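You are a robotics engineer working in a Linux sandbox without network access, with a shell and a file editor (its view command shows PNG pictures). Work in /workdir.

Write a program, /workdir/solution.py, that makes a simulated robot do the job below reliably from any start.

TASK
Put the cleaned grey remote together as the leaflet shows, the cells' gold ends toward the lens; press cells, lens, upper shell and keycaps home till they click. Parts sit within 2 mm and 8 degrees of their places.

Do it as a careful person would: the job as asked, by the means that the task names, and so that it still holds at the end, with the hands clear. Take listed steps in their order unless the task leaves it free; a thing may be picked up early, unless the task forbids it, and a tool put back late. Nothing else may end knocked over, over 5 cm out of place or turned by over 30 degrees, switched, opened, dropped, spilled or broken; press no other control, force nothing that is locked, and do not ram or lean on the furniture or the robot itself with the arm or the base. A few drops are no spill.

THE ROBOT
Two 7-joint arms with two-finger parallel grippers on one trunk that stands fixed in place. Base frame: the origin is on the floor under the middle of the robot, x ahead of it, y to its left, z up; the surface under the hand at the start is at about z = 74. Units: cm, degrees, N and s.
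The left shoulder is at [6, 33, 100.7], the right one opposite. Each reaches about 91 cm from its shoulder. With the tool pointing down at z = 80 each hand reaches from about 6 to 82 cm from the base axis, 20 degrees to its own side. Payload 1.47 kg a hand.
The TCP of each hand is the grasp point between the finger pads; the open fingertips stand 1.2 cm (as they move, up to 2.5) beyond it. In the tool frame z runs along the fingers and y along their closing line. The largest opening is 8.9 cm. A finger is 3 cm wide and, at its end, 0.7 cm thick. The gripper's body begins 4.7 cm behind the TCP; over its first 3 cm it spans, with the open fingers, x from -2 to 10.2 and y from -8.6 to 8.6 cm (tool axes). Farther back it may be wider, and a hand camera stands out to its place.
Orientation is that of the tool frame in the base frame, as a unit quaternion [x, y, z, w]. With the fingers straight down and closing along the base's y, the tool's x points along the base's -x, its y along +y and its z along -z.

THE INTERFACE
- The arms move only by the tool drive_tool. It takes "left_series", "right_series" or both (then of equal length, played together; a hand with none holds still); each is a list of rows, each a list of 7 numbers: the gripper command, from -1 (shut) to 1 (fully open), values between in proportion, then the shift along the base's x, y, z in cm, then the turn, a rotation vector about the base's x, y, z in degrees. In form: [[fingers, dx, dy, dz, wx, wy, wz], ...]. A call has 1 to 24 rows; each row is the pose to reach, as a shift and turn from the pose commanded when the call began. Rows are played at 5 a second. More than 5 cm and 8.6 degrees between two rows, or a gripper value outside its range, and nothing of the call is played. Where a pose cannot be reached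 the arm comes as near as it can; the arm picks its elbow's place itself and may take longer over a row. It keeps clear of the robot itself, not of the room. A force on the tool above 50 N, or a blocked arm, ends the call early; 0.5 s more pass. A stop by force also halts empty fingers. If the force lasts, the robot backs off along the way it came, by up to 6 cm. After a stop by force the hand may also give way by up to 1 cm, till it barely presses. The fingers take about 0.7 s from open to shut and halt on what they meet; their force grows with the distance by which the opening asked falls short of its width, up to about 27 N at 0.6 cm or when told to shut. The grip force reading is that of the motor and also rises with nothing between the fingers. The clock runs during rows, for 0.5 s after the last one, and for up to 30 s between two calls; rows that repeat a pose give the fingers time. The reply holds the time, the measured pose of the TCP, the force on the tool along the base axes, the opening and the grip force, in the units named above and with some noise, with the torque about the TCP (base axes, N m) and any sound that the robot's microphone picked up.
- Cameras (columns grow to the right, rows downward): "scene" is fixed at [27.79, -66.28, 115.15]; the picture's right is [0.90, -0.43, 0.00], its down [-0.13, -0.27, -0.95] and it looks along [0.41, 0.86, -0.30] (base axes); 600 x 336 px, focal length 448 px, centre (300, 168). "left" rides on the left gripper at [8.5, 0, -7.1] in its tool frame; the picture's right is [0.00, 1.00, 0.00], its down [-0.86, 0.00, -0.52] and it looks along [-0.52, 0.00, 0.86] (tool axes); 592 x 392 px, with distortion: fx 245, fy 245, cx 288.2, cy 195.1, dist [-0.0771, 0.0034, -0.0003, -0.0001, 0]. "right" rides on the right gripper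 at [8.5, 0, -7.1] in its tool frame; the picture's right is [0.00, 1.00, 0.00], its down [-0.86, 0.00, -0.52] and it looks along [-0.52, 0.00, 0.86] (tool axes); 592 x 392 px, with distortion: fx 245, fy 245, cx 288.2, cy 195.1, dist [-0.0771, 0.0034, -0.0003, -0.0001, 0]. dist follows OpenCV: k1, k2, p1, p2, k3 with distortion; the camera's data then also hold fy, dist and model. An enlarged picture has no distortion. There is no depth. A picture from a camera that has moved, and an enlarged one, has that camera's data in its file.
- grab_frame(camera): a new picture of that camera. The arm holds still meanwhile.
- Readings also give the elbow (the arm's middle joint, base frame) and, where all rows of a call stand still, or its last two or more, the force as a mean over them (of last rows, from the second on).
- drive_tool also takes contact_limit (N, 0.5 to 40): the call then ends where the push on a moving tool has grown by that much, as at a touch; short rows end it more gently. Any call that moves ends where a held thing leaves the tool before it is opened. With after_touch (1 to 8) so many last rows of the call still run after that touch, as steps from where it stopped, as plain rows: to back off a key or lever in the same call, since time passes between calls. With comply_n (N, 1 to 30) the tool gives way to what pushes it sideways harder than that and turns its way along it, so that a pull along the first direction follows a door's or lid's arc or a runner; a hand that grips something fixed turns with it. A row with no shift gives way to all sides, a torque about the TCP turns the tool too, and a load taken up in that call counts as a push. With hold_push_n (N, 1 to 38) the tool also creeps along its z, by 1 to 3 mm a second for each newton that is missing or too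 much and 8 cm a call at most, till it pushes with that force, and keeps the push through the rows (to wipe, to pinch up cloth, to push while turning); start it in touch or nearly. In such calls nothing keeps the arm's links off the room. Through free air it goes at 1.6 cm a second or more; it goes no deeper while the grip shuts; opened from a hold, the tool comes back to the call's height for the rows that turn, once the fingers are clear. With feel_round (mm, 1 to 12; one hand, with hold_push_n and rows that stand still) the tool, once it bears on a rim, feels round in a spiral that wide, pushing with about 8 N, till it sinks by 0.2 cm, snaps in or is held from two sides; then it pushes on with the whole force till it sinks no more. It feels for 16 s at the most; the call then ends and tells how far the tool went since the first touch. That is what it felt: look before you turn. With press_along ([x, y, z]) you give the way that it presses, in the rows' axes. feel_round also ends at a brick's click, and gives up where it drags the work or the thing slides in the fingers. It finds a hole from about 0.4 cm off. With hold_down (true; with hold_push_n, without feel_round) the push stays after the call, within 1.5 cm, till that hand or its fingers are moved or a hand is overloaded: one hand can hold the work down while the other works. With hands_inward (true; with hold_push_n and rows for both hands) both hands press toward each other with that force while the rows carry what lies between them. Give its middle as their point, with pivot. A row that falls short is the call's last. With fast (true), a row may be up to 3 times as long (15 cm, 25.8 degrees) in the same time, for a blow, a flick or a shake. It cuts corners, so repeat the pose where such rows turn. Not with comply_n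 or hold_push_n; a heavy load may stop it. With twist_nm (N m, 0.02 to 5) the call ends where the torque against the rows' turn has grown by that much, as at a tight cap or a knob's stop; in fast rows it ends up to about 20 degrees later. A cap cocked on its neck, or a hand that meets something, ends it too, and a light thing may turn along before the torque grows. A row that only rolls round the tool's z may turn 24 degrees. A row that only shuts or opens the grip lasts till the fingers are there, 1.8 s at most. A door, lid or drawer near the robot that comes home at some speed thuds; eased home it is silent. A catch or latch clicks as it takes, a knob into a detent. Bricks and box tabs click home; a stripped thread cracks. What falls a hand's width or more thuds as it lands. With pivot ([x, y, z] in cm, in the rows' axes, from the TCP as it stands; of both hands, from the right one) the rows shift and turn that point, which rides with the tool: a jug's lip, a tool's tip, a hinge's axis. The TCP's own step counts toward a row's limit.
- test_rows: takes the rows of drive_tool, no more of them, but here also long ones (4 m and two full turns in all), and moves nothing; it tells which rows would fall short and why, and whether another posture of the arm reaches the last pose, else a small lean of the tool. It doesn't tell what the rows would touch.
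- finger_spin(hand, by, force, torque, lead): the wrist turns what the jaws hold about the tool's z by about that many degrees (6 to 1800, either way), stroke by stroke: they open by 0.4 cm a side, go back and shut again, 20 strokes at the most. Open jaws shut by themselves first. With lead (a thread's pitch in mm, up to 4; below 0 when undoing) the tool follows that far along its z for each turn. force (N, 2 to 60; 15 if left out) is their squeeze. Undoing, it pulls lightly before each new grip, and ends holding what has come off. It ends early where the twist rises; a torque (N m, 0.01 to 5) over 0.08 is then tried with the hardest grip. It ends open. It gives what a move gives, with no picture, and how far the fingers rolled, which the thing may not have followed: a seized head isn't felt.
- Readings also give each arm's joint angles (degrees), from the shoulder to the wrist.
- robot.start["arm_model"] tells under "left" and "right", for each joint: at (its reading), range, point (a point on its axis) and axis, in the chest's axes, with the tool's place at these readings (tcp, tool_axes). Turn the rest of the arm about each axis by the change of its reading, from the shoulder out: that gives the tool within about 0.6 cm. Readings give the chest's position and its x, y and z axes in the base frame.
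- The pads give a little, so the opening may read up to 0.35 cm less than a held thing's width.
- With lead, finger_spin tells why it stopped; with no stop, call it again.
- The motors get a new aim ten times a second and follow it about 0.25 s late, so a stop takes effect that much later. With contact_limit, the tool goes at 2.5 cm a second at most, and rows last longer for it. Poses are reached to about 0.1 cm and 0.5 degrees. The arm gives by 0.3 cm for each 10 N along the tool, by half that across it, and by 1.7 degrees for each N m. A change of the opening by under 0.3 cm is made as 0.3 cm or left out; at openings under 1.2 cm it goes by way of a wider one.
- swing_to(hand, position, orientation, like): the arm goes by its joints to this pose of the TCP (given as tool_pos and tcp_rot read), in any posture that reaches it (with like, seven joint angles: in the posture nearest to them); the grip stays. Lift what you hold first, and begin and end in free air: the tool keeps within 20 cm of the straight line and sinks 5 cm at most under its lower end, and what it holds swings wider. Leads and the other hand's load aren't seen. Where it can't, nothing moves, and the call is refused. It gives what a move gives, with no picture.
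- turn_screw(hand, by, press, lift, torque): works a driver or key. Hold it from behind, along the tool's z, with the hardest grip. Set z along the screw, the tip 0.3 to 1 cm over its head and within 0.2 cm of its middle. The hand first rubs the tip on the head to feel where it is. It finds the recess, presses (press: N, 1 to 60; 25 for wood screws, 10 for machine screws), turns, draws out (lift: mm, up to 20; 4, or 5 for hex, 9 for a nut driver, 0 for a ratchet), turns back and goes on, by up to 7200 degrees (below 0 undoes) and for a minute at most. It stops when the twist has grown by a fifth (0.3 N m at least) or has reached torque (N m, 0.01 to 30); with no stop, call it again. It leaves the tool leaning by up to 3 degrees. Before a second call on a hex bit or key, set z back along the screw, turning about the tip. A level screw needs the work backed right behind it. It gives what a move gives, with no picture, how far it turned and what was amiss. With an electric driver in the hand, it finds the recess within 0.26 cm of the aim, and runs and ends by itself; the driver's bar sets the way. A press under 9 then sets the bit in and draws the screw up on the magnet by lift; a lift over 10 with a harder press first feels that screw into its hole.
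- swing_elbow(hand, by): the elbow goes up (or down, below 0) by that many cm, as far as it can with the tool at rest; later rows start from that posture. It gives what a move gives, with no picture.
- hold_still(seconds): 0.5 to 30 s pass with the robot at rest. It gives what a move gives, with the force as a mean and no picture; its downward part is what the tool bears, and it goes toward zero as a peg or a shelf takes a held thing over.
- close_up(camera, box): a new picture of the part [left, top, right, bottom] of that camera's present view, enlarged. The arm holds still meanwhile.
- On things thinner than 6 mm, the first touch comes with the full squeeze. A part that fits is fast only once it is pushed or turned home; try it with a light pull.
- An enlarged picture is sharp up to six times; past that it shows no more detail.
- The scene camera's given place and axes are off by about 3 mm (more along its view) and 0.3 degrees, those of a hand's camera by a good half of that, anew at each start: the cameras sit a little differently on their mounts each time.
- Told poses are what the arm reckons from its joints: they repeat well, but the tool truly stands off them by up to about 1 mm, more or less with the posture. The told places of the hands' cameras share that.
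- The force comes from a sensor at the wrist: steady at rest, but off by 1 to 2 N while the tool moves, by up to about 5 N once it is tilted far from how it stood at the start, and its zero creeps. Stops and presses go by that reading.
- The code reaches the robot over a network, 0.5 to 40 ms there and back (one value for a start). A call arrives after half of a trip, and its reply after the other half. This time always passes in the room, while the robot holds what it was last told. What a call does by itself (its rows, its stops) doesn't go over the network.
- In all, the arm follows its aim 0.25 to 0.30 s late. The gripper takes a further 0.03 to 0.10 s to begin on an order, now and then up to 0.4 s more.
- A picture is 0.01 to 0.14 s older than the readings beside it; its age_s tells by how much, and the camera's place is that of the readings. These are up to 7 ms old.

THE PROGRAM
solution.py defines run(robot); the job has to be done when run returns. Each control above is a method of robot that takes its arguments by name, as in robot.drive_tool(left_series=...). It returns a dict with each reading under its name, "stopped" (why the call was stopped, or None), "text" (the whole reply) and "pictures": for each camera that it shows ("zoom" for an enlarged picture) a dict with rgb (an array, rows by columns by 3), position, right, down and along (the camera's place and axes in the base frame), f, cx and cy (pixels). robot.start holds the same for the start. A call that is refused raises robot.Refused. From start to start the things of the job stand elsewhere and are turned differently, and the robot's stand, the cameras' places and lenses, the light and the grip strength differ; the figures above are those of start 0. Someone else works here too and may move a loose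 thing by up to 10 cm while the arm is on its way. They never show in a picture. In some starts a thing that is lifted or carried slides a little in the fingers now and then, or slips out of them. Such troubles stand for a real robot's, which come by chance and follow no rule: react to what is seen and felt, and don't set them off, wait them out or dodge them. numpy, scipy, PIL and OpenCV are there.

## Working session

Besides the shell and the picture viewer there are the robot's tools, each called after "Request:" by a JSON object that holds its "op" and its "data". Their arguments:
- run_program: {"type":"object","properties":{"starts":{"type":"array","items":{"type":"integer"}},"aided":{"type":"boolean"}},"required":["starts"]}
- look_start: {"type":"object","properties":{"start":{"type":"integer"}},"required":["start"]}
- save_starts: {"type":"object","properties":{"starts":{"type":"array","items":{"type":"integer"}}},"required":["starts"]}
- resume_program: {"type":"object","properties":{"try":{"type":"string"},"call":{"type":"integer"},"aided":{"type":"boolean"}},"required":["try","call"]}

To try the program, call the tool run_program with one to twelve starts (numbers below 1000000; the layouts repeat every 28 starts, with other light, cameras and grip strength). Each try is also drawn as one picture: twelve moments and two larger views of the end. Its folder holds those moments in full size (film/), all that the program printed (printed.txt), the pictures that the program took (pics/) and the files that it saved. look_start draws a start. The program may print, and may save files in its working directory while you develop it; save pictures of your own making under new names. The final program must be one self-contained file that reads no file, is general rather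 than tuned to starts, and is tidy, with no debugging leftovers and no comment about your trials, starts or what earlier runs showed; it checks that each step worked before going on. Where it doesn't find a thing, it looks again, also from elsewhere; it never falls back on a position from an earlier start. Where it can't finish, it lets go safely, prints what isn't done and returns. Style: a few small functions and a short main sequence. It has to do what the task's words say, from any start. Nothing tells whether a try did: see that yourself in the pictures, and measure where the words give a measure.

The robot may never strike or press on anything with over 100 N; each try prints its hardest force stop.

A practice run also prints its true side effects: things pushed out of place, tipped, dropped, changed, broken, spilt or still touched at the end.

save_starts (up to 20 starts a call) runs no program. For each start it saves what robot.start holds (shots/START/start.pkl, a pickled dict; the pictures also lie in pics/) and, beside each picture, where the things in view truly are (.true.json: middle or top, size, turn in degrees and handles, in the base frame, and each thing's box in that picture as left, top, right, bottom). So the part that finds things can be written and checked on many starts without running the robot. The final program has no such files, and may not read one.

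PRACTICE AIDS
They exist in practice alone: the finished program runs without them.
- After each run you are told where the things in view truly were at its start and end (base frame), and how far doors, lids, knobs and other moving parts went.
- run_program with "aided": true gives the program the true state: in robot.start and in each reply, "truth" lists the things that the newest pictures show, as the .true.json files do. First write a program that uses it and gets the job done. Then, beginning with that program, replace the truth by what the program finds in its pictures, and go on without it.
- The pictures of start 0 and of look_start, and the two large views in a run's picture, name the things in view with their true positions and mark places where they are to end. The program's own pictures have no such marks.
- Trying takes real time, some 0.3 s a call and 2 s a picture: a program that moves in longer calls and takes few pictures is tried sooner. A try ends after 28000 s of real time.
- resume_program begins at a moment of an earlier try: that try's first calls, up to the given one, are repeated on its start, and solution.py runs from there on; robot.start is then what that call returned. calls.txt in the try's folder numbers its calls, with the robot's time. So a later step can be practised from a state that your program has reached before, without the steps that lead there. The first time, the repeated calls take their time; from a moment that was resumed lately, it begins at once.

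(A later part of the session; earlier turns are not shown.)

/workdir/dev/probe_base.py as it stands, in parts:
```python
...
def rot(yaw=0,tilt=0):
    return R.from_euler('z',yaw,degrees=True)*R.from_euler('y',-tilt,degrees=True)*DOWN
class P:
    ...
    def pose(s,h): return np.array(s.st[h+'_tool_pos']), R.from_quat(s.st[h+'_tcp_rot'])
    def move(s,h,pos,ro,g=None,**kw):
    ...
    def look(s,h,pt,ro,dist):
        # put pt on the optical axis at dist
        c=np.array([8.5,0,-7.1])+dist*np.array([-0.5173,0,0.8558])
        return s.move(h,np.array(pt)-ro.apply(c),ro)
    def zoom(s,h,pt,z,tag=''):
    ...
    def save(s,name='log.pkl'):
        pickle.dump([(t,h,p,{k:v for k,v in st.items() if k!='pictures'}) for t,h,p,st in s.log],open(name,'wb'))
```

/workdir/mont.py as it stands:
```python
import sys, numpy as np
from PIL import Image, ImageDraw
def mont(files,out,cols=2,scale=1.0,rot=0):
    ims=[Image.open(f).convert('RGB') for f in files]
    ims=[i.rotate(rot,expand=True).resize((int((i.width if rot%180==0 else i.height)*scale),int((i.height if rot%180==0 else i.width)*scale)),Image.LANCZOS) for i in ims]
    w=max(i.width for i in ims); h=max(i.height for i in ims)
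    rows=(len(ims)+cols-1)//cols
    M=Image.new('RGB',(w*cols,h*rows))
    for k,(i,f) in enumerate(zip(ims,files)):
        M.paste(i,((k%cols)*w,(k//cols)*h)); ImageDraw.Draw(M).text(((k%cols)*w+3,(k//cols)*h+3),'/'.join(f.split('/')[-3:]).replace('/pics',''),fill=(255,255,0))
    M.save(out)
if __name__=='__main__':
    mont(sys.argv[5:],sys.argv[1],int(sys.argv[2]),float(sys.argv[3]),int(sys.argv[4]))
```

Request:
{"op": "run_program", "data": {"starts": [5]}}

```text
start 5: the program ran to its end; ended at 14 s after 25 calls; force stops 0; side effects: none; picture: runs/005_start5/film.png
truly, at the start (base frame, cm): green circuit board middle [57.0, 28.0, 75.7], turned -90.0 degrees; cream key mat middle [57.0, 36.0, 75.7], turned -90.0 degrees; black and gold cell middle [66.0, -13.8, 75.4], turned -86.0 degrees; black and gold cell middle [73.0, -25.0, 74.5], turned 121.0 degrees; dark red lens middle [54.3, -20.4, 75.3], turned -145.0 degrees; upper remote shell middle [57.0, 19.8, 75.6], turned -90.0 degrees; round red keycap middle [49.0, -2.5, 75.5], turned -90.0 degrees; round black keycap middle [54.0, -6.5, 75.5], turned -90.0 degrees; long blue keycap middle [63.0, 2.0, 75.5], turned -90.0 degrees; long green keycap middle [66.5, -2.7, 75.5], turned -49.0 degrees; square orange keycap middle [49.0, -11.0, 75.5], turned -90.0 degrees; square yellow keycap middle [54.0, 2.0, 75.5], turned -90.0 degrees; round white keycap middle [49.0, 2.0, 75.5], turned -90.0 degrees; round white keycap middle [58.2, -2.0, 75.5], turned -90.0 degrees; round white keycap middle [54.5, -11.0, 75.5], turned -90.0 degrees; round white keycap middle [63.1, -7.9, 75.5], turned 141.0 degrees
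truly, at the end (base frame, cm): green circuit board middle [57.0, 28.0, 75.7], turned -90.0 degrees; cream key mat middle [57.0, 36.0, 75.7], turned -90.0 degrees; black and gold cell middle [66.0, -13.8, 75.4], turned -86.0 degrees; black and gold cell middle [73.0, -25.0, 74.5], turned 121.0 degrees; dark red lens middle [54.3, -20.4, 75.3], turned -145.0 degrees; upper remote shell middle [57.0, 19.8, 75.6], turned -90.0 degrees; round red keycap middle [49.0, -2.5, 75.5], turned -90.0 degrees; round black keycap middle [54.0, -6.5, 75.5], turned -90.0 degrees; long blue keycap middle [63.0, 2.0, 75.5], turned -90.0 degrees; long green keycap middle [66.5, -2.7, 75.5], turned -49.0 degrees; square orange keycap middle [49.0, -11.0, 75.5], turned -90.0 degrees; square yellow keycap middle [54.0, 2.0, 75.5], turned -90.0 degrees; round white keycap middle [49.0, 2.0, 75.5], turned -90.0 degrees; round white keycap middle [58.2, -2.0, 75.5], turned -90.0 degrees; round white keycap middle [54.5, -11.0, 75.5], turned -90.0 degrees; round white keycap middle [63.1, -7.9, 75.5], turned 141.0 degrees
8.88
move left [51.    6.9  82.23] err [-1.86  2.65  4.15] [-4.2 -4.3 15. ] None [164.2, -89.9, -74.0, 94.9, -90.2, 132.6, -175.5] [0.0, 0.1, 0.1] 8.88
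zoom lower51 3.94 times; it has an f, cx and cy of its own
move left [57.    6.9  82.23] err [-7.87  2.65  4.18] [-4.1 -4.4 14.9] None [164.2, -89.8, -74.0, 95.0, -90.2, 132.6, -175.4] [0.0, 0.1, 0.1] 8.88
zoom lower57 3.82 times; it has an f, cx and cy of its own
move left [63.    6.9  82.23] err [-13.87   2.65   4.18] [-4.1 -4.4 14.9] None [164.2, -89.8, -74.0, 95.0, -90.2, 132.6, -175.4] [0.0, 0.1, 0.2] 8.88
zoom lower63 3.56 times; it has an f, cx and cy of its own
move left [51.   16.2  82.23] err [-1.87 -6.65  4.18] [-4.1 -4.4 14.9] None [164.2, -89.8, -74.0, 95.0, -90.2, 132.6, -175.4] [0.0, 0.0, 0.2] 8.88
zoom upper51 3.80 times; it has an f, cx and cy of its own
move left [57.   16.2  82.23] err [-7.87 -6.65  4.18] [-4.1 -4.4 14.9] None [164.2, -89.8, -74.0, 95.0, -90.2, 132.6, -175.4] [-0.1, 0.1, 0.1] 8.88
zoom upper57 3.70 times; it has an f, cx and cy of its own
move left [63.   16.2  82.23] err [-13.87  -6.65   4.18] [-4.1 -4.4 14.9] None [164.2, -89.8, -74.0, 95.0, -90.2, 132.6, -175.4] [-0.1, 0.0, 0.2] 8.88
zoom upper63 3.43 times; it has an f, cx and cy of its own
move left [51.   24.4  82.23] err [ -1.82 -14.74   4.18] [-4.1 -4.4 14.9] None [164.1, -89.8, -74.0, 95.1, -90.2, 132.6, -175.5] [0.0, 0.0, 0.2] 8.88
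zoom board51 3.43 times; it has an f, cx and cy of its own
move left [57.   24.4  82.23] err [ -7.82 -14.41   3.99] [-4.  -4.5 15.4] None [162.5, -86.2, -77.3, 95.5, -86.7, 128.9, -175.2] [0.1, 0.0, 0.2] 8.88
zoom board57 3.21 times; it has an f, cx and cy of its own
move left [63.   24.4  82.23] err [-13.8  -14.35   4.01] [-4.1 -4.5 15.4] None [163.2, -89.6, -74.4, 95.6, -89.7, 132.1, -175.2] [0.1, -0.1, 0.1] 8.88
zoom board63 3.06 times; it has an f, cx and cy of its own
move left [51.   32.4  82.23] err [ -1.78 -22.     3.86] [-4.  -4.5 15.4] None [162.0, -87.0, -76.8, 96.1, -87.3, 129.5, -175.4] [0.1, 0.0, 0.3] 8.88
zoom mat51 3.35 times; it has an f, cx and cy of its own
move left [57.   32.4  82.23] err [ -7.78 -21.81   3.9 ] [-3.9 -4.1 15.7] None [162.5, -89.8, -74.4, 96.0, -89.7, 132.3, -175.4] [0.6, -0.4, 0.0] 8.88
zoom mat57 3.08 times; it has an f, cx and cy of its own
move left [63.   32.4  82.23] err [-13.66 -21.52   3.74] [-3.9 -4.  16. ] None [161.5, -87.5, -76.7, 95.9, -87.3, 129.9, -175.4] [0.1, -0.2, 0.2] 8.88
zoom mat63 2.74 times; it has an f, cx and cy of its own
```

```bash
cd /workdir; cat > dev/kin0.py <<'E'
import pickle, numpy as np
from scipy.spatial.transform import Rotation as R
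np.set_printoptions(precision=3,suppress=True)
def zero(m):
    P=np.array(m['point'],float); A=np.array(m['axis'],float); A/=np.linalg.norm(A,axis=1)[:,None]
    t=np.array(m['tcp'],float); T=np.array(m['tool_axes'],float)
    for j in range(7):
        r=R.from_rotvec(-A[j]*m['at'][j],degrees=True); p=P[j].copy()
        P[j+1:]=r.apply(P[j+1:]-p)+p if j<6 else P[j+1:]
        if j<6: A[j+1:]=r.apply(A[j+1:])
        t=r.apply(t-p)+p; T=r.apply(T)
    return P,A,t,T
for s in (0,1,7):
  d=pickle.load(open(f'shots/{s}/start.pkl','rb'))
  for h in ('left','right'):
    P,A,t,T=zero(d['arm_model'][h]); print(s,h); print(np.hstack([P,A])); print(t,T.ravel())
E
python3 dev/kin0.py
```

```text
0 left
[[ 6.    33.     0.     0.     0.    -1.   ]
 [ 6.    33.     0.     0.     1.     0.   ]
 [ 6.002 33.004 29.302 -0.     0.    -1.   ]
 [11.248 32.999 29.295  0.     1.     0.   ]
 [ 3.492 33.006 63.548 -0.    -0.    -1.   ]
 [ 3.492 33.006 63.548  0.     1.    -0.   ]
 [-4.104 33.003 73.247 -0.    -0.    -1.   ]]
[-4.099 33.003 88.227] [-1.  0.  0. -0. -1.  0.  0.  0.  1.]
0 right
[[  6.    -33.      0.      0.      0.      1.   ]
 [  6.    -33.      0.     -0.      1.      0.   ]
 [  6.004 -32.995  29.296   0.      0.      1.   ]
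 [ 11.25  -33.001  29.298  -0.      1.      0.   ]
 [  3.497 -33.     63.551   0.     -0.      1.   ]
 [  3.497 -33.     63.551   0.      1.      0.   ]
 [ -4.105 -33.003  73.248  -0.     -0.      1.   ]]
[ -4.111 -33.006  88.229] [-1.  0. -0. -0. -1. -0. -0. -0.  1.]
1 left
[[ 6.    33.     0.     0.     0.    -1.   ]
 [ 6.    33.     0.    -0.     1.     0.   ]
 [ 6.    32.999 29.298  0.     0.    -1.   ]
 [11.245 32.999 29.297 -0.     1.    -0.   ]
 [ 3.487 33.001 63.544  0.     0.    -1.   ]
 [ 3.487 33.001 63.544 -0.     1.    -0.   ]
 [-4.12  32.997 73.244  0.    -0.    -1.   ]]
[-4.117 32.997 88.224] [-1. -0. -0.  0. -1.  0. -0.  0.  1.]
1 right
[[  6.    -33.      0.      0.      0.      1.   ]
 [  6.    -33.      0.     -0.      1.      0.   ]
 [  5.997 -33.     29.303  -0.     -0.      1.   ]
 [ 11.244 -32.995  29.3    -0.      1.     -0.   ]
 [  3.489 -32.996  63.554  -0.     -0.      1.   ]
 [  3.489 -32.996  63.554  -0.      1.      0.   ]
 [ -4.11  -33.004  73.254  -0.      0.      1.   ]]
[ -4.115 -33.006  88.234] [-1. -0. -0.  0. -1.  0. -0.  0.  1.]
7 left
[[ 6.    33.     0.     0.     0.    -1.   ]
 [ 6.    33.     0.     0.     1.     0.   ]
 [ 6.    33.001 29.303 -0.     0.    -1.   ]
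 [11.253 33.001 29.298 -0.     1.     0.   ]
 [ 3.508 32.999 63.541 -0.     0.    -1.   ]
 [ 3.508 32.999 63.541 -0.     1.     0.   ]
 [-4.097 32.992 73.244 -0.     0.    -1.   ]]
[-4.091 32.99  88.224] [-1. -0.  0.  0. -1. -0.  0. -0.  1.]
7 right
[[  6.    -33.      0.      0.      0.      1.   ]
 [  6.    -33.      0.      0.      1.      0.   ]
 [  5.997 -32.996  29.303  -0.     -0.      1.   ]
 [ 11.253 -32.994  29.299  -0.      1.     -0.   ]
 [  3.503 -32.998  63.542  -0.     -0.      1.   ]
 [  3.503 -32.998  63.542  -0.      1.      0.   ]
 [ -4.102 -32.995  73.24   -0.     -0.      1.   ]]
[ -4.102 -32.996  88.22 ] [-1. -0. -0.  0. -1. -0. -0. -0.  1.]
```

```bash
cd /workdir; cat > dev/kin.py <<'E'
import numpy as np
from scipy.spatial.transform import Rotation as R
def rz(a):
    c,s,o=np.cos(a),np.sin(a),np.zeros_like(a)
    return np.stack([c,-s,o,s,c,o,o,o,o+1],-1).reshape(np.shape(a)+(3,3))
def ry(a):
    c,s,o=np.cos(a),np.sin(a),np.zeros_like(a)
    return np.stack([c,o,s,o,o+1,o,-s,o,c],-1).reshape(np.shape(a)+(3,3))
UP=np.array([5.25,0,29.3]); FORE=np.array([-7.75,0,34.25]); HANDV=np.array([-7.6,0,24.68])
LIM=np.array([[-175.0, 175.0], [-116.0, 118.0], [-175.0, 175.0], [-3.0, 181.0], [-175.0, 175.0], [-95.0, 178.0], [-175.0, 175.0]])
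SH={'left':np.array([6,33,100.7]),'right':np.array([6,-33,100.7])}
SG={'left':-1,'right':1}
FLIP=np.diag([-1.,-1,1])
def fk(h,q):
    q=np.radians(q); s=SG[h]
    R3=rz(s*q[...,0])@ry(q[...,1])@rz(s*q[...,2]); E=SH[h]+R3@UP
    R4=R3@ry(q[...,3]); W=E+R4@FORE
    R6=R4@rz(s*q[...,4])@ry(q[...,5])
    return W+R6@HANDV, R6@rz(s*q[...,6])@FLIP, E, W
def ik(h,pos,M,q5=np.radians(np.arange(-60,61,15.))):
    s=SG[h]; M=M@FLIP; t=M.T@(pos-SH[h]); rho=np.hypot(t[0],t[1]); phi=np.arctan2(t[1],t[0])
    lu,lf=np.linalg.norm(UP),np.linalg.norm(FORE); a0=np.arctan2(UP[0],UP[2])-np.arctan2(FORE[0],FORE[2])
    d4x=np.zeros_like(q5)
    for _ in range(6):
        y=-np.sin(q5)*d4x; x=-np.sqrt(np.maximum(rho**2-y*y,0))
        d6=np.stack([x,y,t[2]+0*x],-1)-HANDV
        c=((d6**2).sum(-1)-lu*lu-lf*lf)/(2*lu*lf); q4=a0+np.arccos(np.clip(c,-1,1))
        d4=ry(-q4)@UP+FORE; d4x=d4[:,0]
    q7=np.arctan2(y,x)-phi
    q6=np.arctan2(np.cos(q5)*d4x,d4[:,2])-np.arctan2(d6[:,0],d6[:,2])
    R3=M@rz(-q7)@ry(-q6)@rz(-q5)@ry(-q4)
    q1=np.arctan2(R3[:,1,2],R3[:,0,2]); q2=np.arccos(np.clip(R3[:,2,2],-1,1)); q3=np.arctan2(R3[:,2,1],-R3[:,2,0])
    a=np.stack([s*q1,q2,s*q3,q4,s*q5,q6,s*q7],-1); b=a+[np.pi,0,np.pi,0,0,0,0]; b[:,1]*=-1
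    Q=(np.degrees(np.vstack([a,b]))+180)%360-180
    ok=np.tile(c<1,2)&(Q>LIM[:,0]).all(1)&(Q<LIM[:,1]).all(1)
    return Q[ok]
if __name__=='__main__':
    np.set_printoptions(precision=1,suppress=True,linewidth=150)
    p,M,E,W=fk('left',np.array([61.3, -25.4, -22.8, 118.7, -9.6, 85.0, -138.7])); print(p,M,E)
    Q=ik('left',p,M); print(Q); print(fk('left',Q)[0])
    p,M,E,W=fk('right',np.array([-62.0, -40.5, 42.9, 129.4, 26.5, 83.4, 150.0])); print(p,M,E)
    Q=ik('right',p,M); print(Q); print(fk('right',Q)[0])
    print(ik('left',np.array([75,15,77.]),np.diag([1.,-1,-1])))
E
python3 dev/kin.py
```

```text
[ 36.5  14.1 109.2] [[-1.  0.  0.]
 [ 0.  1. -0.]
 [-0. -0. -1.]] [  3.8  41.2 129.2]
[[  93.9   84.1 -140.4  110.7   60.   132.9  148.4]
 [ 118.3   61.4 -130.3  114.3   45.   108.7  165.5]
 [ 168.3   28.6 -147.4  118.4   15.    86.4 -163.4]
 [-104.9   28.6  147.4  118.4  -15.    86.4 -133.3]
 [ -76.5   42.4  132.4  116.9  -30.    94.1 -118. ]
 [ -54.9   61.4  130.3  114.3  -45.   108.7 -102.1]
 [ -30.4   84.1  140.4  110.7  -60.   132.9  -85. ]
 [ -86.1  -84.1   39.6  110.7   60.   132.9  148.4]
 [ -61.7  -61.4   49.7  114.3   45.   108.7  165.5]
 [ -11.7  -28.6   32.6  118.4   15.    86.4 -163.4]
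 [  31.7  -22.9   -0.   118.9    0.    84.  -148.3]
 [  75.1  -28.6  -32.6  118.4  -15.    86.4 -133.3]
 [ 103.5  -42.4  -47.6  116.9  -30.    94.1 -118. ]
 [ 125.1  -61.4  -49.7  114.3  -45.   108.7 -102.1]
 [ 149.6  -84.1  -39.6  110.7  -60.   132.9  -85. ]]
[[ 36.5  14.1 109.2]
 [ 36.5  14.1 109.2]
 [ 36.5  14.1 109.2]
 [ 36.5  14.1 109.2]
 [ 36.5  14.1 109.2]
 [ 36.5  14.1 109.2]
 [ 36.5  14.1 109.2]
 [ 36.5  14.1 109.2]
 [ 36.5  14.1 109.2]
 [ 36.5  14.1 109.2]
 [ 36.5  14.1 109.2]
 [ 36.5  14.1 109.2]
 [ 36.5  14.1 109.2]
 [ 36.5  14.1 109.2]
 [ 36.5  14.1 109.2]]
[ 40.1 -35.3 103.8] [[-1.  0.  0.]
 [ 0.  1.  0.]
 [-0.  0. -1.]] [  1.6 -17.1 125.5]
[[ -73.9   89.3  136.   122.9  -60.   126.6 -120.6]
 [ -98.8   63.2  128.7  126.5  -45.   100.3 -138.4]
 [-120.2   44.1  134.2  129.   -30.    85.7 -154.2]
 [-147.    31.6  151.   130.4  -15.    78.2 -169.2]
 [ 139.4   31.6 -151.2  130.4   15.    78.2  161.5]
 [ 112.5   44.  -134.3  129.    30.    85.7  146.5]
 [  91.1   63.  -128.8  126.5   45.   100.3  130.7]
 [  66.2   89.2 -136.   122.9   60.   126.6  112.9]
 [ 106.1  -89.3  -44.   122.9  -60.   126.6 -120.6]
 [  81.2  -63.2  -51.3  126.5  -45.   100.3 -138.4]
 [  59.8  -44.1  -45.8  129.   -30.    85.7 -154.2]
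 [  33.   -31.6  -29.   130.4  -15.    78.2 -169.2]
 [ -40.6  -31.6   28.8  130.4   15.    78.2  161.5]
 [ -67.5  -44.    45.7  129.    30.    85.7  146.5]
 [ -88.9  -63.    51.2  126.5   45.   100.3  130.7]
 [-113.8  -89.2   44.   122.9   60.   126.6  112.9]]
[[ 40.1 -35.3 103.8]
 [ 40.1 -35.3 103.8]
 [ 40.1 -35.3 103.8]
 [ 40.1 -35.3 103.8]
 [ 40.1 -35.3 103.8]
 [ 40.1 -35.3 103.8]
 [ 40.1 -35.3 103.8]
 [ 40.1 -35.3 103.8]
 [ 40.1 -35.3 103.8]
 [ 40.1 -35.3 103.8]
 [ 40.1 -35.3 103.8]
 [ 40.1 -35.3 103.8]
 [ 40.1 -35.3 103.8]
 [ 40.1 -35.3 103.8]
 [ 40.1 -35.3 103.8]
 [ 40.1 -35.3 103.8]]
[[  33.9   78.8  -60.4   41.3   60.    80.    -1.7]
 [  30.8   74.2  -45.3   42.4   45.    75.2    1.1]
 [  26.3   70.4  -30.2   43.6   30.    71.4    4.9]
 [  20.8   68.   -15.1   44.4   15.    69.     9.5]
 [  14.6   67.1    0.    44.7    0.    68.1   14.6]
 [   8.5   68.    15.1   44.4  -15.    69.    19.7]
 [   2.9   70.4   30.2   43.6  -30.    71.4   24.4]
 [  -1.5   74.2   45.3   42.4  -45.    75.2   28.2]
 [  -4.7   78.8   60.4   41.3  -60.    80.    30.9]
 [-146.1  -78.8  119.6   41.3   60.    80.    -1.7]
 [-149.2  -74.2  134.7   42.4   45.    75.2    1.1]
 [-153.7  -70.4  149.8   43.6   30.    71.4    4.9]
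 [-159.2  -68.   164.9   44.4   15.    69.     9.5]
 [-171.5  -68.  -164.9   44.4  -15.    69.    19.7]]
```

```bash
cd /workdir; sed -i '/^if __name__/,$d' dev/kin.py; cat >> dev/probe_base.py <<'E'
def best(h,pos,ro):
    Q=ik(h,np.array(pos,float),ro.as_matrix())
    if not len(Q): return None
    m=np.minimum(Q-LIM[:,0],LIM[:,1]-Q).min(1)
    c=np.abs(Q[:,2])+np.abs(Q[:,4])+5*np.maximum(0,25-m)
    return Q[np.argmin(c)]
def swing(s,h,pos,ro):
    q=best(h,pos,ro)
    s.st=s.r.swing_to(hand=h,position=[float(x) for x in pos],orientation=[float(x) for x in ro.as_quat()],like=[float(x) for x in q])
    print('swing',h,np.round(q,0),s.st[h+'_joint angles'],s.st['time_s'],s.st['stopped'],np.round(s.pose(h)[0]-pos,2))
P.swing=swing
VERT=R.from_euler('y',31.15,degrees=True)
E
cat dev/kin.py dev/probe_base.py > solution.py; cat >> solution.py <<'E'
def run(robot):
    p=P(robot)
    p.swing('right',[45,-35,100],rot(180,0))
    p.swing('left',[50,15,100],rot(180,0))
    print(p.st['text'])
    y=10.5
    for yy,tag in ((y,'lower'),(19.8,'upper'),(28,'board'),(36,'mat')):
        for x in (51,57,63):
            ro=rot(180,0)*VERT
            p.look('left',[x,yy,75.7],ro,19)
            p.zoom('left',[x,yy,75.7],4,tag+str(x))
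    p.save()
E
```

```text
(no output)
```

Request:
{"op": "run_program", "data": {"starts": [5], "aided": true}}

```text
start 5: the program ran to its end; ended at 25 s after 26 calls; force stops 0; side effects: none; picture: runs/006_start5/film.png
truly, at the start (base frame, cm): green circuit board middle [57.0, 28.0, 75.7], turned -90.0 degrees; cream key mat middle [57.0, 36.0, 75.7], turned -90.0 degrees; black and gold cell middle [66.0, -13.8, 75.4], turned -86.0 degrees; black and gold cell middle [73.0, -25.0, 74.5], turned 121.0 degrees; dark red lens middle [54.3, -20.4, 75.3], turned -145.0 degrees; upper remote shell middle [57.0, 19.8, 75.6], turned -90.0 degrees; round red keycap middle [49.0, -2.5, 75.5], turned -90.0 degrees; round black keycap middle [54.0, -6.5, 75.5], turned -90.0 degrees; long blue keycap middle [63.0, 2.0, 75.5], turned -90.0 degrees; long green keycap middle [66.5, -2.7, 75.5], turned -49.0 degrees; square orange keycap middle [49.0, -11.0, 75.5], turned -90.0 degrees; square yellow keycap middle [54.0, 2.0, 75.5], turned -90.0 degrees; round white keycap middle [49.0, 2.0, 75.5], turned -90.0 degrees; round white keycap middle [58.2, -2.0, 75.5], turned -90.0 degrees; round white keycap middle [54.5, -11.0, 75.5], turned -90.0 degrees; round white keycap middle [63.1, -7.9, 75.5], turned 141.0 degrees
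truly, at the end (base frame, cm): green circuit board middle [57.0, 28.0, 75.7], turned -90.0 degrees; cream key mat middle [57.0, 36.0, 75.7], turned -90.0 degrees; black and gold cell middle [66.0, -13.8, 75.4], turned -86.0 degrees; black and gold cell middle [73.0, -25.0, 74.5], turned 121.0 degrees; dark red lens middle [54.3, -20.4, 75.3], turned -145.0 degrees; upper remote shell middle [57.0, 19.8, 75.6], turned -90.0 degrees; round red keycap middle [49.0, -2.5, 75.5], turned -90.0 degrees; round black keycap middle [54.0, -6.5, 75.5], turned -90.0 degrees; long blue keycap middle [63.0, 2.0, 75.5], turned -90.0 degrees; long green keycap middle [66.5, -2.7, 75.5], turned -49.0 degrees; square orange keycap middle [49.0, -11.0, 75.5], turned -90.0 degrees; square yellow keycap middle [54.0, 2.0, 75.5], turned -90.0 degrees; round white keycap middle [49.0, 2.0, 75.5], turned -90.0 degrees; round white keycap middle [58.2, -2.0, 75.5], turned -90.0 degrees; round white keycap middle [54.5, -11.0, 75.5], turned -90.0 degrees; round white keycap middle [63.1, -7.9, 75.5], turned 141.0 degrees

chest position: [-0.01, -0.01, 100.69]
chest axes: [[1.0, 0.0, 0.0], [0.0, 1.0, 0.0], [0.0, 0.0, 1.0]]
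move left [47.4  10.5  84.23] err [0.08 0.07 0.08] [ 0.4 -0.1 -0. ] None [29.9, 3.3, -2.5, 142.8, -68.1, 15.1, 91.3] [0.4, 0.5, 0.1] 8.88
zoom lower51 3.96 times; it has an f, cx and cy of its own
move left [53.4  10.5  84.23] err [-0.03 -0.09 -0.05] [-0.1  0.   0.1] None [27.0, 11.5, -3.2, 133.5, -61.9, 13.0, 82.4] [-0.1, -0.3, 0.7] 8.88
zoom lower57 3.96 times; it has an f, cx and cy of its own
move left [59.4  10.5  84.23] err [-0.05 -0.03  0.  ] [-0.1  0.   0.1] None [22.7, 19.1, -1.2, 123.6, -53.1, 13.2, 71.4] [-0.1, -0.2, 0.5] 8.88
zoom lower63 3.96 times; it has an f, cx and cy of its own
move left [47.4  19.8  84.23] err [0.02 0.08 0.08] [-0.3 -0.3  0. ] None [21.7, -2.2, -10.8, 150.1, -79.4, 5.9, 88.7] [0.3, -0.1, 0.8] 8.88
zoom upper51 3.96 times; it has an f, cx and cy of its own
move left [53.4  19.8  84.23] err [-0.01  0.   -0.12] [ 0.5  0.3 -0.1] None [20.3, 7.0, -10.1, 140.7, -66.2, 5.0, 75.3] [0.0, 0.0, 0.3] 8.88
zoom upper57 3.96 times; it has an f, cx and cy of its own
move left [59.4  19.8  84.23] err [-0.05 -0.06 -0.02] [-0.1  0.2 -0. ] None [15.0, 15.0, -5.3, 131.4, -51.7, 4.8, 60.9] [0.1, -0.1, 0.4] 8.88
zoom upper63 3.96 times; it has an f, cx and cy of its own
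move left [47.4  28.   84.23] err [0.   0.02 0.13] [-0.3 -0.1  0. ] None [14.0, -3.5, -19.3, 152.3, -86.7, -1.9, 81.8] [0.3, 0.0, 0.6] 8.88
zoom board51 3.96 times; it has an f, cx and cy of its own
move left [53.4  28.   84.23] err [ 0.03  0.03 -0.13] [ 0.4 -0.2 -0. ] None [12.5, 5.9, -16.0, 144.3, -68.0, -3.1, 65.6] [0.0, -0.1, 0.7] 8.88
zoom board57 3.96 times; it has an f, cx and cy of its own
move left [59.4  28.   84.23] err [ 0.05 -0.09  0.06] [-0.1  0.   0.1] None [-0.5, 13.2, 0.2, 136.0, -43.9, -0.4, 43.7] [0.0, -0.1, 0.7] 8.88
zoom board63 3.96 times; it has an f, cx and cy of its own
move left [47.4  36.   84.23] err [0.08 0.03 0.05] [-0.1 -0.3  0.1] None [6.3, -3.4, -24.8, 158.5, -57.4, -9.8, 40.5] [0.3, 0.0, 0.6] 8.88
zoom mat51 3.96 times; it has an f, cx and cy of its own
move left [53.4  36.   84.23] err [-0.11  0.13 -0.06] [0.2 0.2 0.1] None [-39.2, 4.7, 32.0, 152.0, -11.5, -6.9, 3.9] [0.0, 0.5, 1.0] 8.88
zoom mat57 3.96 times; it has an f, cx and cy of its own
move left [59.4  36.   84.23] err [ 0.02 -0.09  0.02] [-0.1  0.2 -0.1] None [-19.6, 13.0, 13.8, 139.4, -12.4, -2.8, 5.5] [0.4, -0.2, 0.4] 8.88
zoom mat63 3.96 times; it has an f, cx and cy of its own
```

```bash
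cd /workdir; head -30 runs/006_start5/printed.txt; ls runs/006_start5; python3 mont.py /tmp/a.png 3 1 0 runs/006_start5/pics/*zoom.png
```

```text
swing right [ -3. -16.   0. 128.   0.  68.  -3.] [-1.7, -16.2, -1.3, 128.1, -0.1, 68.2, -2.7] 3.5 None [ 0.04  0.02 -0.02]
swing left [ 22.  -0.   0. 112.   0.  69.  22.] [31.2, -0.1, -9.0, 111.7, 0.1, 68.3, 22.1] 7.5 None [-0.03 -0.01 -0.04]
time_s: 7.5
left_tool_pos: [49.97, 14.99, 99.96]
left_tcp_rot: [1.0, 0.0, 0.0, 0.002]
left_contact_force: [-0.4, -0.1, 0.2]
left_ft_torque: [0.02, -0.07, 0.0]
left_opening: 8.88
left_gripper_force: 0.0
left_joint angles: [31.2, -0.1, -9.0, 111.7, 0.1, 68.3, 22.1]
left_elbow: [10.8, 30.99, 130.01]
right_tool_pos: [45.03, -34.96, 99.99]
right_tcp_rot: [1.0, -0.001, -0.001, -0.002]
right_contact_force: [0.3, 0.2, 0.2]
right_ft_torque: [-0.03, 0.05, 0.0]
right_opening: 8.88
right_gripper_force: 0.2
right_joint angles: [-1.6, -16.2, -1.3, 128.1, -0.1, 68.2, -2.7]
right_elbow: [2.89, -33.01, 130.3]
chest position: [-0.01, -0.01, 100.69]
chest axes: [[1.0, 0.0, 0.0], [0.0, 1.0, 0.0], [0.0, 0.0, 1.0]]
move left [47.4  10.5  84.23] err [0.08 0.07 0.08] [ 0.4 -0.1 -0. ] None [29.9, 3.3, -2.5, 142.8, -68.1, 15.1, 91.3] [0.4, 0.5, 0.1] 8.88
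zoom lower51 3.96 times; it has an f, cx and cy of its own
move left [53.4  10.5  84.23] err [-0.03 -0.09 -0.05] [-0.1  0.   0.1] None [27.0, 11.5, -3.2, 133.5, -61.9, 13.0, 82.4] [-0.1, -0.3, 0.7] 8.88
zoom lower57 3.96 times; it has an f, cx and cy of its own
move left [59.4  10.5  84.23] err [-0.05 -0.03  0.  ] [-0.1  0.   0.1] None [22.7, 19.1, -1.2, 123.6, -53.1, 13.2, 71.4] [-0.1, -0.2, 0.5] 8.88
zoom lower63 3.96 times; it has an f, cx and cy of its own
move left [47.4  19.8  84.23] err [0.02 0.08 0.08] [-0.3 -0.3  0. ] None [21.7, -2.2, -10.8, 150.1, -79.4, 5.9, 88.7] [0.3, -0.1, 0.8] 8.88
zoom upper51 3.96 times; it has an f, cx and cy of its own
move left [53.4  19.8  84.23] err [-0.01  0.   -0.12] [ 0.5  0.3 -0.1] None [20.3, 7.0, -10.1, 140.7, -66.2, 5.0, 75.3] [0.0, 0.0, 0.3] 8.88
calls.txt
film
film.png
log.pkl
pics
printed.txt
solution.py
```

View /tmp/a.png

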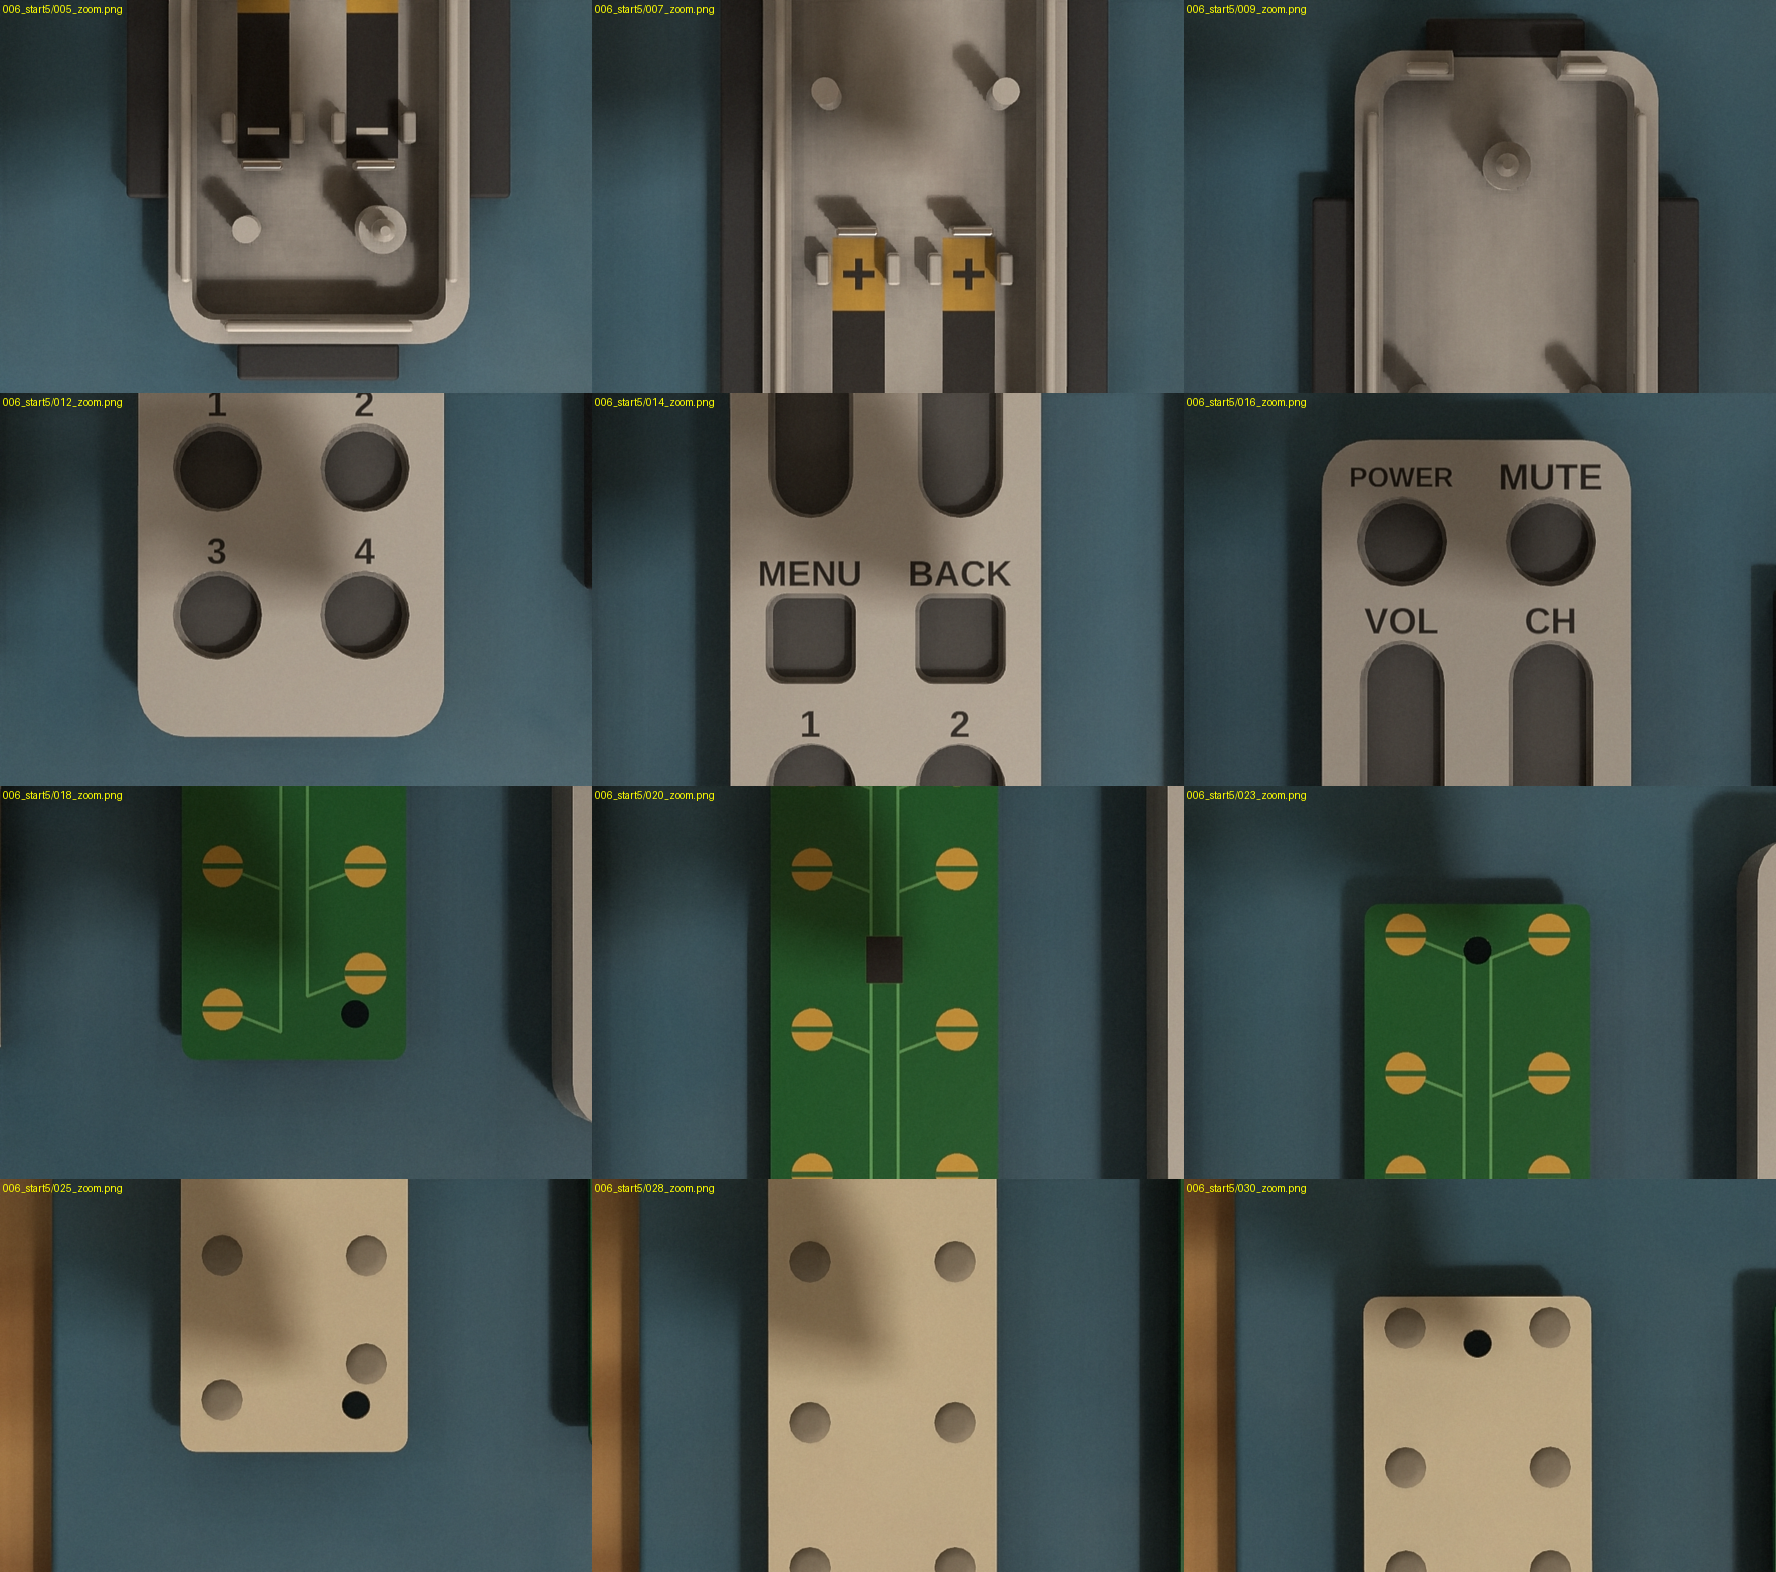

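```bash
cd /workdir; cat dev/kin.py dev/probe_base.py > solution.py; cat >> solution.py <<'E'
def run(robot):
    p=P(robot)
    p.swing('right',[45,-35,100],rot(180,0))
    p.swing('left',[50,15,100],rot(180,0))
    y=10.5
    # oblique views of lower shell from the side and ends
    ro=rot(90,0)
    for x in (51,57,64):
        p.look('left',[x,y,75.7],ro,18); p.zoom('left',[x,y,75.7],4,'lower_side'+str(x))
    ro=rot(90,20)
    for x in (64,52):
        p.look('left',[x,y,75.7],ro,19); p.zoom('left',[x,y,75.7],4,'lower_side2'+str(x))
    ro=rot(180,0)
    p.look('left',[64,y,75.7],ro,17); p.zoom('left',[65,y,75.7],6,'slot')
    p.look('left',[52,y,75.7],ro,17); p.zoom('left',[53,y,75.7],4,'bay')
    p.look('left',[49,19.8,75.7],ro,17); p.zoom('left',[50,19.8,75.7],4,'upper')
    ro=rot(180,20)
    p.look('left',[65,32,75.7],ro,19); p.zoom('left',[65,32,75.7],2.5,'supports')
    # fingers
    p.move('left',[50,15,100],rot(180,0))
    p.move('left',[50,5,95],rot(180,0),g=-0.6)
    ro=R.from_euler('x',58.85,degrees=True)*rot(90,0)
    p.swing('right',[50,-15,95],rot(90,0))
    p.look('right',[50,5,97],ro,22); p.zoom('right',[50,5,97],4,'finger_side');p.zoom('right',[50,5,100],1.6,'finger_side')
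    p.move('left',[50,5,95],rot(90,0))
    p.zoom('right',[50,5,97],4,'finger_front');p.zoom('right',[50,5,100],1.6,'finger_front')
    p.move('left',[50,5,95],rot(90,0),g=-1)
    p.zoom('right',[50,5,97],4,'finger_front')
    p.move('left',[50,5,95],rot(90,0),g=0)
    p.zoom('right',[50,5,97],4,'finger_front')
    p.move('left',[50,5,95],rot(90,0),g=0.6)
    p.zoom('right',[50,5,97],2.5,'finger_front')
    p.move('left',[50,5,95],rot(90,0),g=1)
    p.zoom('right',[50,5,97],2.5,'finger_front')
    p.save()
E
```

```text
(no output)
```

Request:
{"op": "run_program", "data": {"starts": [5], "aided": true}}

```text
start 5: the program ran to its end; ended at 42 s after 37 calls; force stops 0; side effects: none; picture: runs/007_start5/film.png
truly, at the start (base frame, cm): green circuit board middle [57.0, 28.0, 75.7], turned -90.0 degrees; cream key mat middle [57.0, 36.0, 75.7], turned -90.0 degrees; black and gold cell middle [66.0, -13.8, 75.4], turned -86.0 degrees; black and gold cell middle [73.0, -25.0, 74.5], turned 121.0 degrees; dark red lens middle [54.3, -20.4, 75.3], turned -145.0 degrees; upper remote shell middle [57.0, 19.8, 75.6], turned -90.0 degrees; round red keycap middle [49.0, -2.5, 75.5], turned -90.0 degrees; round black keycap middle [54.0, -6.5, 75.5], turned -90.0 degrees; long blue keycap middle [63.0, 2.0, 75.5], turned -90.0 degrees; long green keycap middle [66.5, -2.7, 75.5], turned -49.0 degrees; square orange keycap middle [49.0, -11.0, 75.5], turned -90.0 degrees; square yellow keycap middle [54.0, 2.0, 75.5], turned -90.0 degrees; round white keycap middle [49.0, 2.0, 75.5], turned -90.0 degrees; round white keycap middle [58.2, -2.0, 75.5], turned -90.0 degrees; round white keycap middle [54.5, -11.0, 75.5], turned -90.0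 degrees; round white keycap middle [63.1, -7.9, 75.5], turned 141.0 degrees
truly, at the end (base frame, cm): green circuit board middle [57.0, 28.0, 75.7], turned -90.0 degrees; cream key mat middle [57.0, 36.0, 75.7], turned -90.0 degrees; black and gold cell middle [66.0, -13.8, 75.4], turned -86.0 degrees; black and gold cell middle [73.0, -25.0, 74.5], turned 121.0 degrees; dark red lens middle [54.3, -20.4, 75.3], turned -145.0 degrees; upper remote shell middle [57.0, 19.8, 75.6], turned -90.0 degrees; round red keycap middle [49.0, -2.5, 75.5], turned -90.0 degrees; round black keycap middle [54.0, -6.5, 75.5], turned -90.0 degrees; long blue keycap middle [63.0, 2.0, 75.5], turned -90.0 degrees; long green keycap middle [66.5, -2.7, 75.5], turned -49.0 degrees; square orange keycap middle [49.0, -11.0, 75.5], turned -90.0 degrees; square yellow keycap middle [54.0, 2.0, 75.5], turned -90.0 degrees; round white keycap middle [49.0, 2.0, 75.5], turned -90.0 degrees; round white keycap middle [58.2, -2.0, 75.5], turned -90.0 degrees; round white keycap middle [54.5, -11.0, 75.5], turned -90.0 degrees; round white keycap middle [63.1, -7.9, 75.5], turned 141.0 degrees

move left [64.29 10.5  83.15] err [ 0.04 -0.06 -0.07] [-0.2  0.2 -0.1] None [34.6, 39.7, -17.9, 85.4, 13.8, 57.3, 13.0] [-0.3, 0.3, 0.7] 8.88
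zoom slot 5.97 times; it has an f, cx and cy of its own
move left [52.29 10.5  83.15] err [-0.01  0.11  0.05] [ 0.1 -0.2  0. ] None [44.1, 19.4, -19.1, 117.0, 8.6, 44.8, 19.8] [-0.2, 0.1, 0.1] 8.88
zoom bay 3.95 times; it has an f, cx and cy of its own
move left [49.29 19.8  83.15] err [ 0.05 -0.16 -0.03] [ 0.2 -0.  -0.1] None [39.5, 9.5, -22.5, 130.7, 5.3, 40.6, 13.2] [0.1, 0.0, 0.3] 8.88
zoom upper 3.95 times; it has an f, cx and cy of its own
move left [69.38 32.   83.85] err [-0.18 -0.11 -0.05] [-0.  -0.7  0. ] None [4.5, 71.1, -16.2, 25.4, 14.6, 103.9, -2.5] [-1.0, -0.2, -0.4] 8.88
zoom supports 2.43 times; it has an f, cx and cy of its own
move left [ 50  15 100] err [-0.22 -0.02  0.01] [-0.1  0.3  0.1] None [37.0, -0.2, -14.8, 111.6, 0.2, 68.9, 22.3] [-0.1, 0.0, 0.5] 8.88
move left [50  5 95] err [0.   0.08 0.05] [-0.1  0.3 -0.2] None [41.1, 10.8, -9.5, 106.5, 2.3, 63.0, 30.6] [0.0, 0.1, 0.3] 1.76
swing right [ 22.   2.   0. 117.   0.  61. 112.] [12.3, 2.3, 10.2, 117.2, -0.6, 60.7, 112.7] 31.0 None [-0.01  0.07 -0.03]
move right [ 50.    -6.53 100.6 ] err [ 0.02 -0.05  0.05] [ 0.2 -0.  -0.1] None [7.0, 0.5, 3.7, 125.0, 69.0, 64.5, 62.2] [-0.2, 1.0, 0.0] 8.88
zoom finger_side 3.96 times; it has an f, cx and cy of its own
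zoom finger_side 1.46 times; it has an f, cx and cy of its own
move left [50  5 95] err [-0.06  0.03  0.07] [-0.1  0.1  0.1] None [33.4, 10.5, -1.0, 106.8, 0.2, 62.7, -57.6] [-0.2, 0.0, 0.2] 1.76
zoom finger_front 3.96 times; it has an f, cx and cy of its own
zoom finger_front 1.46 times; it has an f, cx and cy of its own
move left [50  5 95] err [ 0.   -0.1  -0.13] [-0.1  0.1  0.1] None [33.5, 10.8, -1.0, 106.8, 0.2, 62.4, -57.5] [0.0, 0.0, 0.3] 0.0
zoom finger_front 3.96 times; it has an f, cx and cy of its own
move left [50  5 95] err [ 0.01 -0.02  0.02] [-0.  -0.   0.1] None [33.4, 10.7, -1.0, 106.6, 0.2, 62.7, -57.6] [-0.2, 0.0, 0.1] 4.4
zoom finger_front 3.96 times; it has an f, cx and cy of its own
move left [50  5 95] err [ 0.01 -0.01  0.02] [-0.  -0.   0.1] None [33.4, 10.7, -1.0, 106.6, 0.2, 62.7, -57.6] [-0.2, -0.1, 0.1] 7.11
zoom finger_front 2.43 times; it has an f, cx and cy of its own
move left [50  5 95] err [ 0.01 -0.01  0.02] [ 0.   0.  -0.4] None [33.4, 10.7, -0.9, 106.6, 0.2, 62.7, -58.1] [-0.2, 0.0, 0.2] 8.88
zoom finger_front 2.43 times; it has an f, cx and cy of its own
```

```bash
cd /workdir; F=(runs/007_start5/pics/*zoom.png); python3 mont.py /tmp/a.png 3 1 0 ${F[@]:0:9}; python3 mont.py /tmp/b.png 3 1 0 ${F[@]:9:9}
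```

```text
(no output)
```

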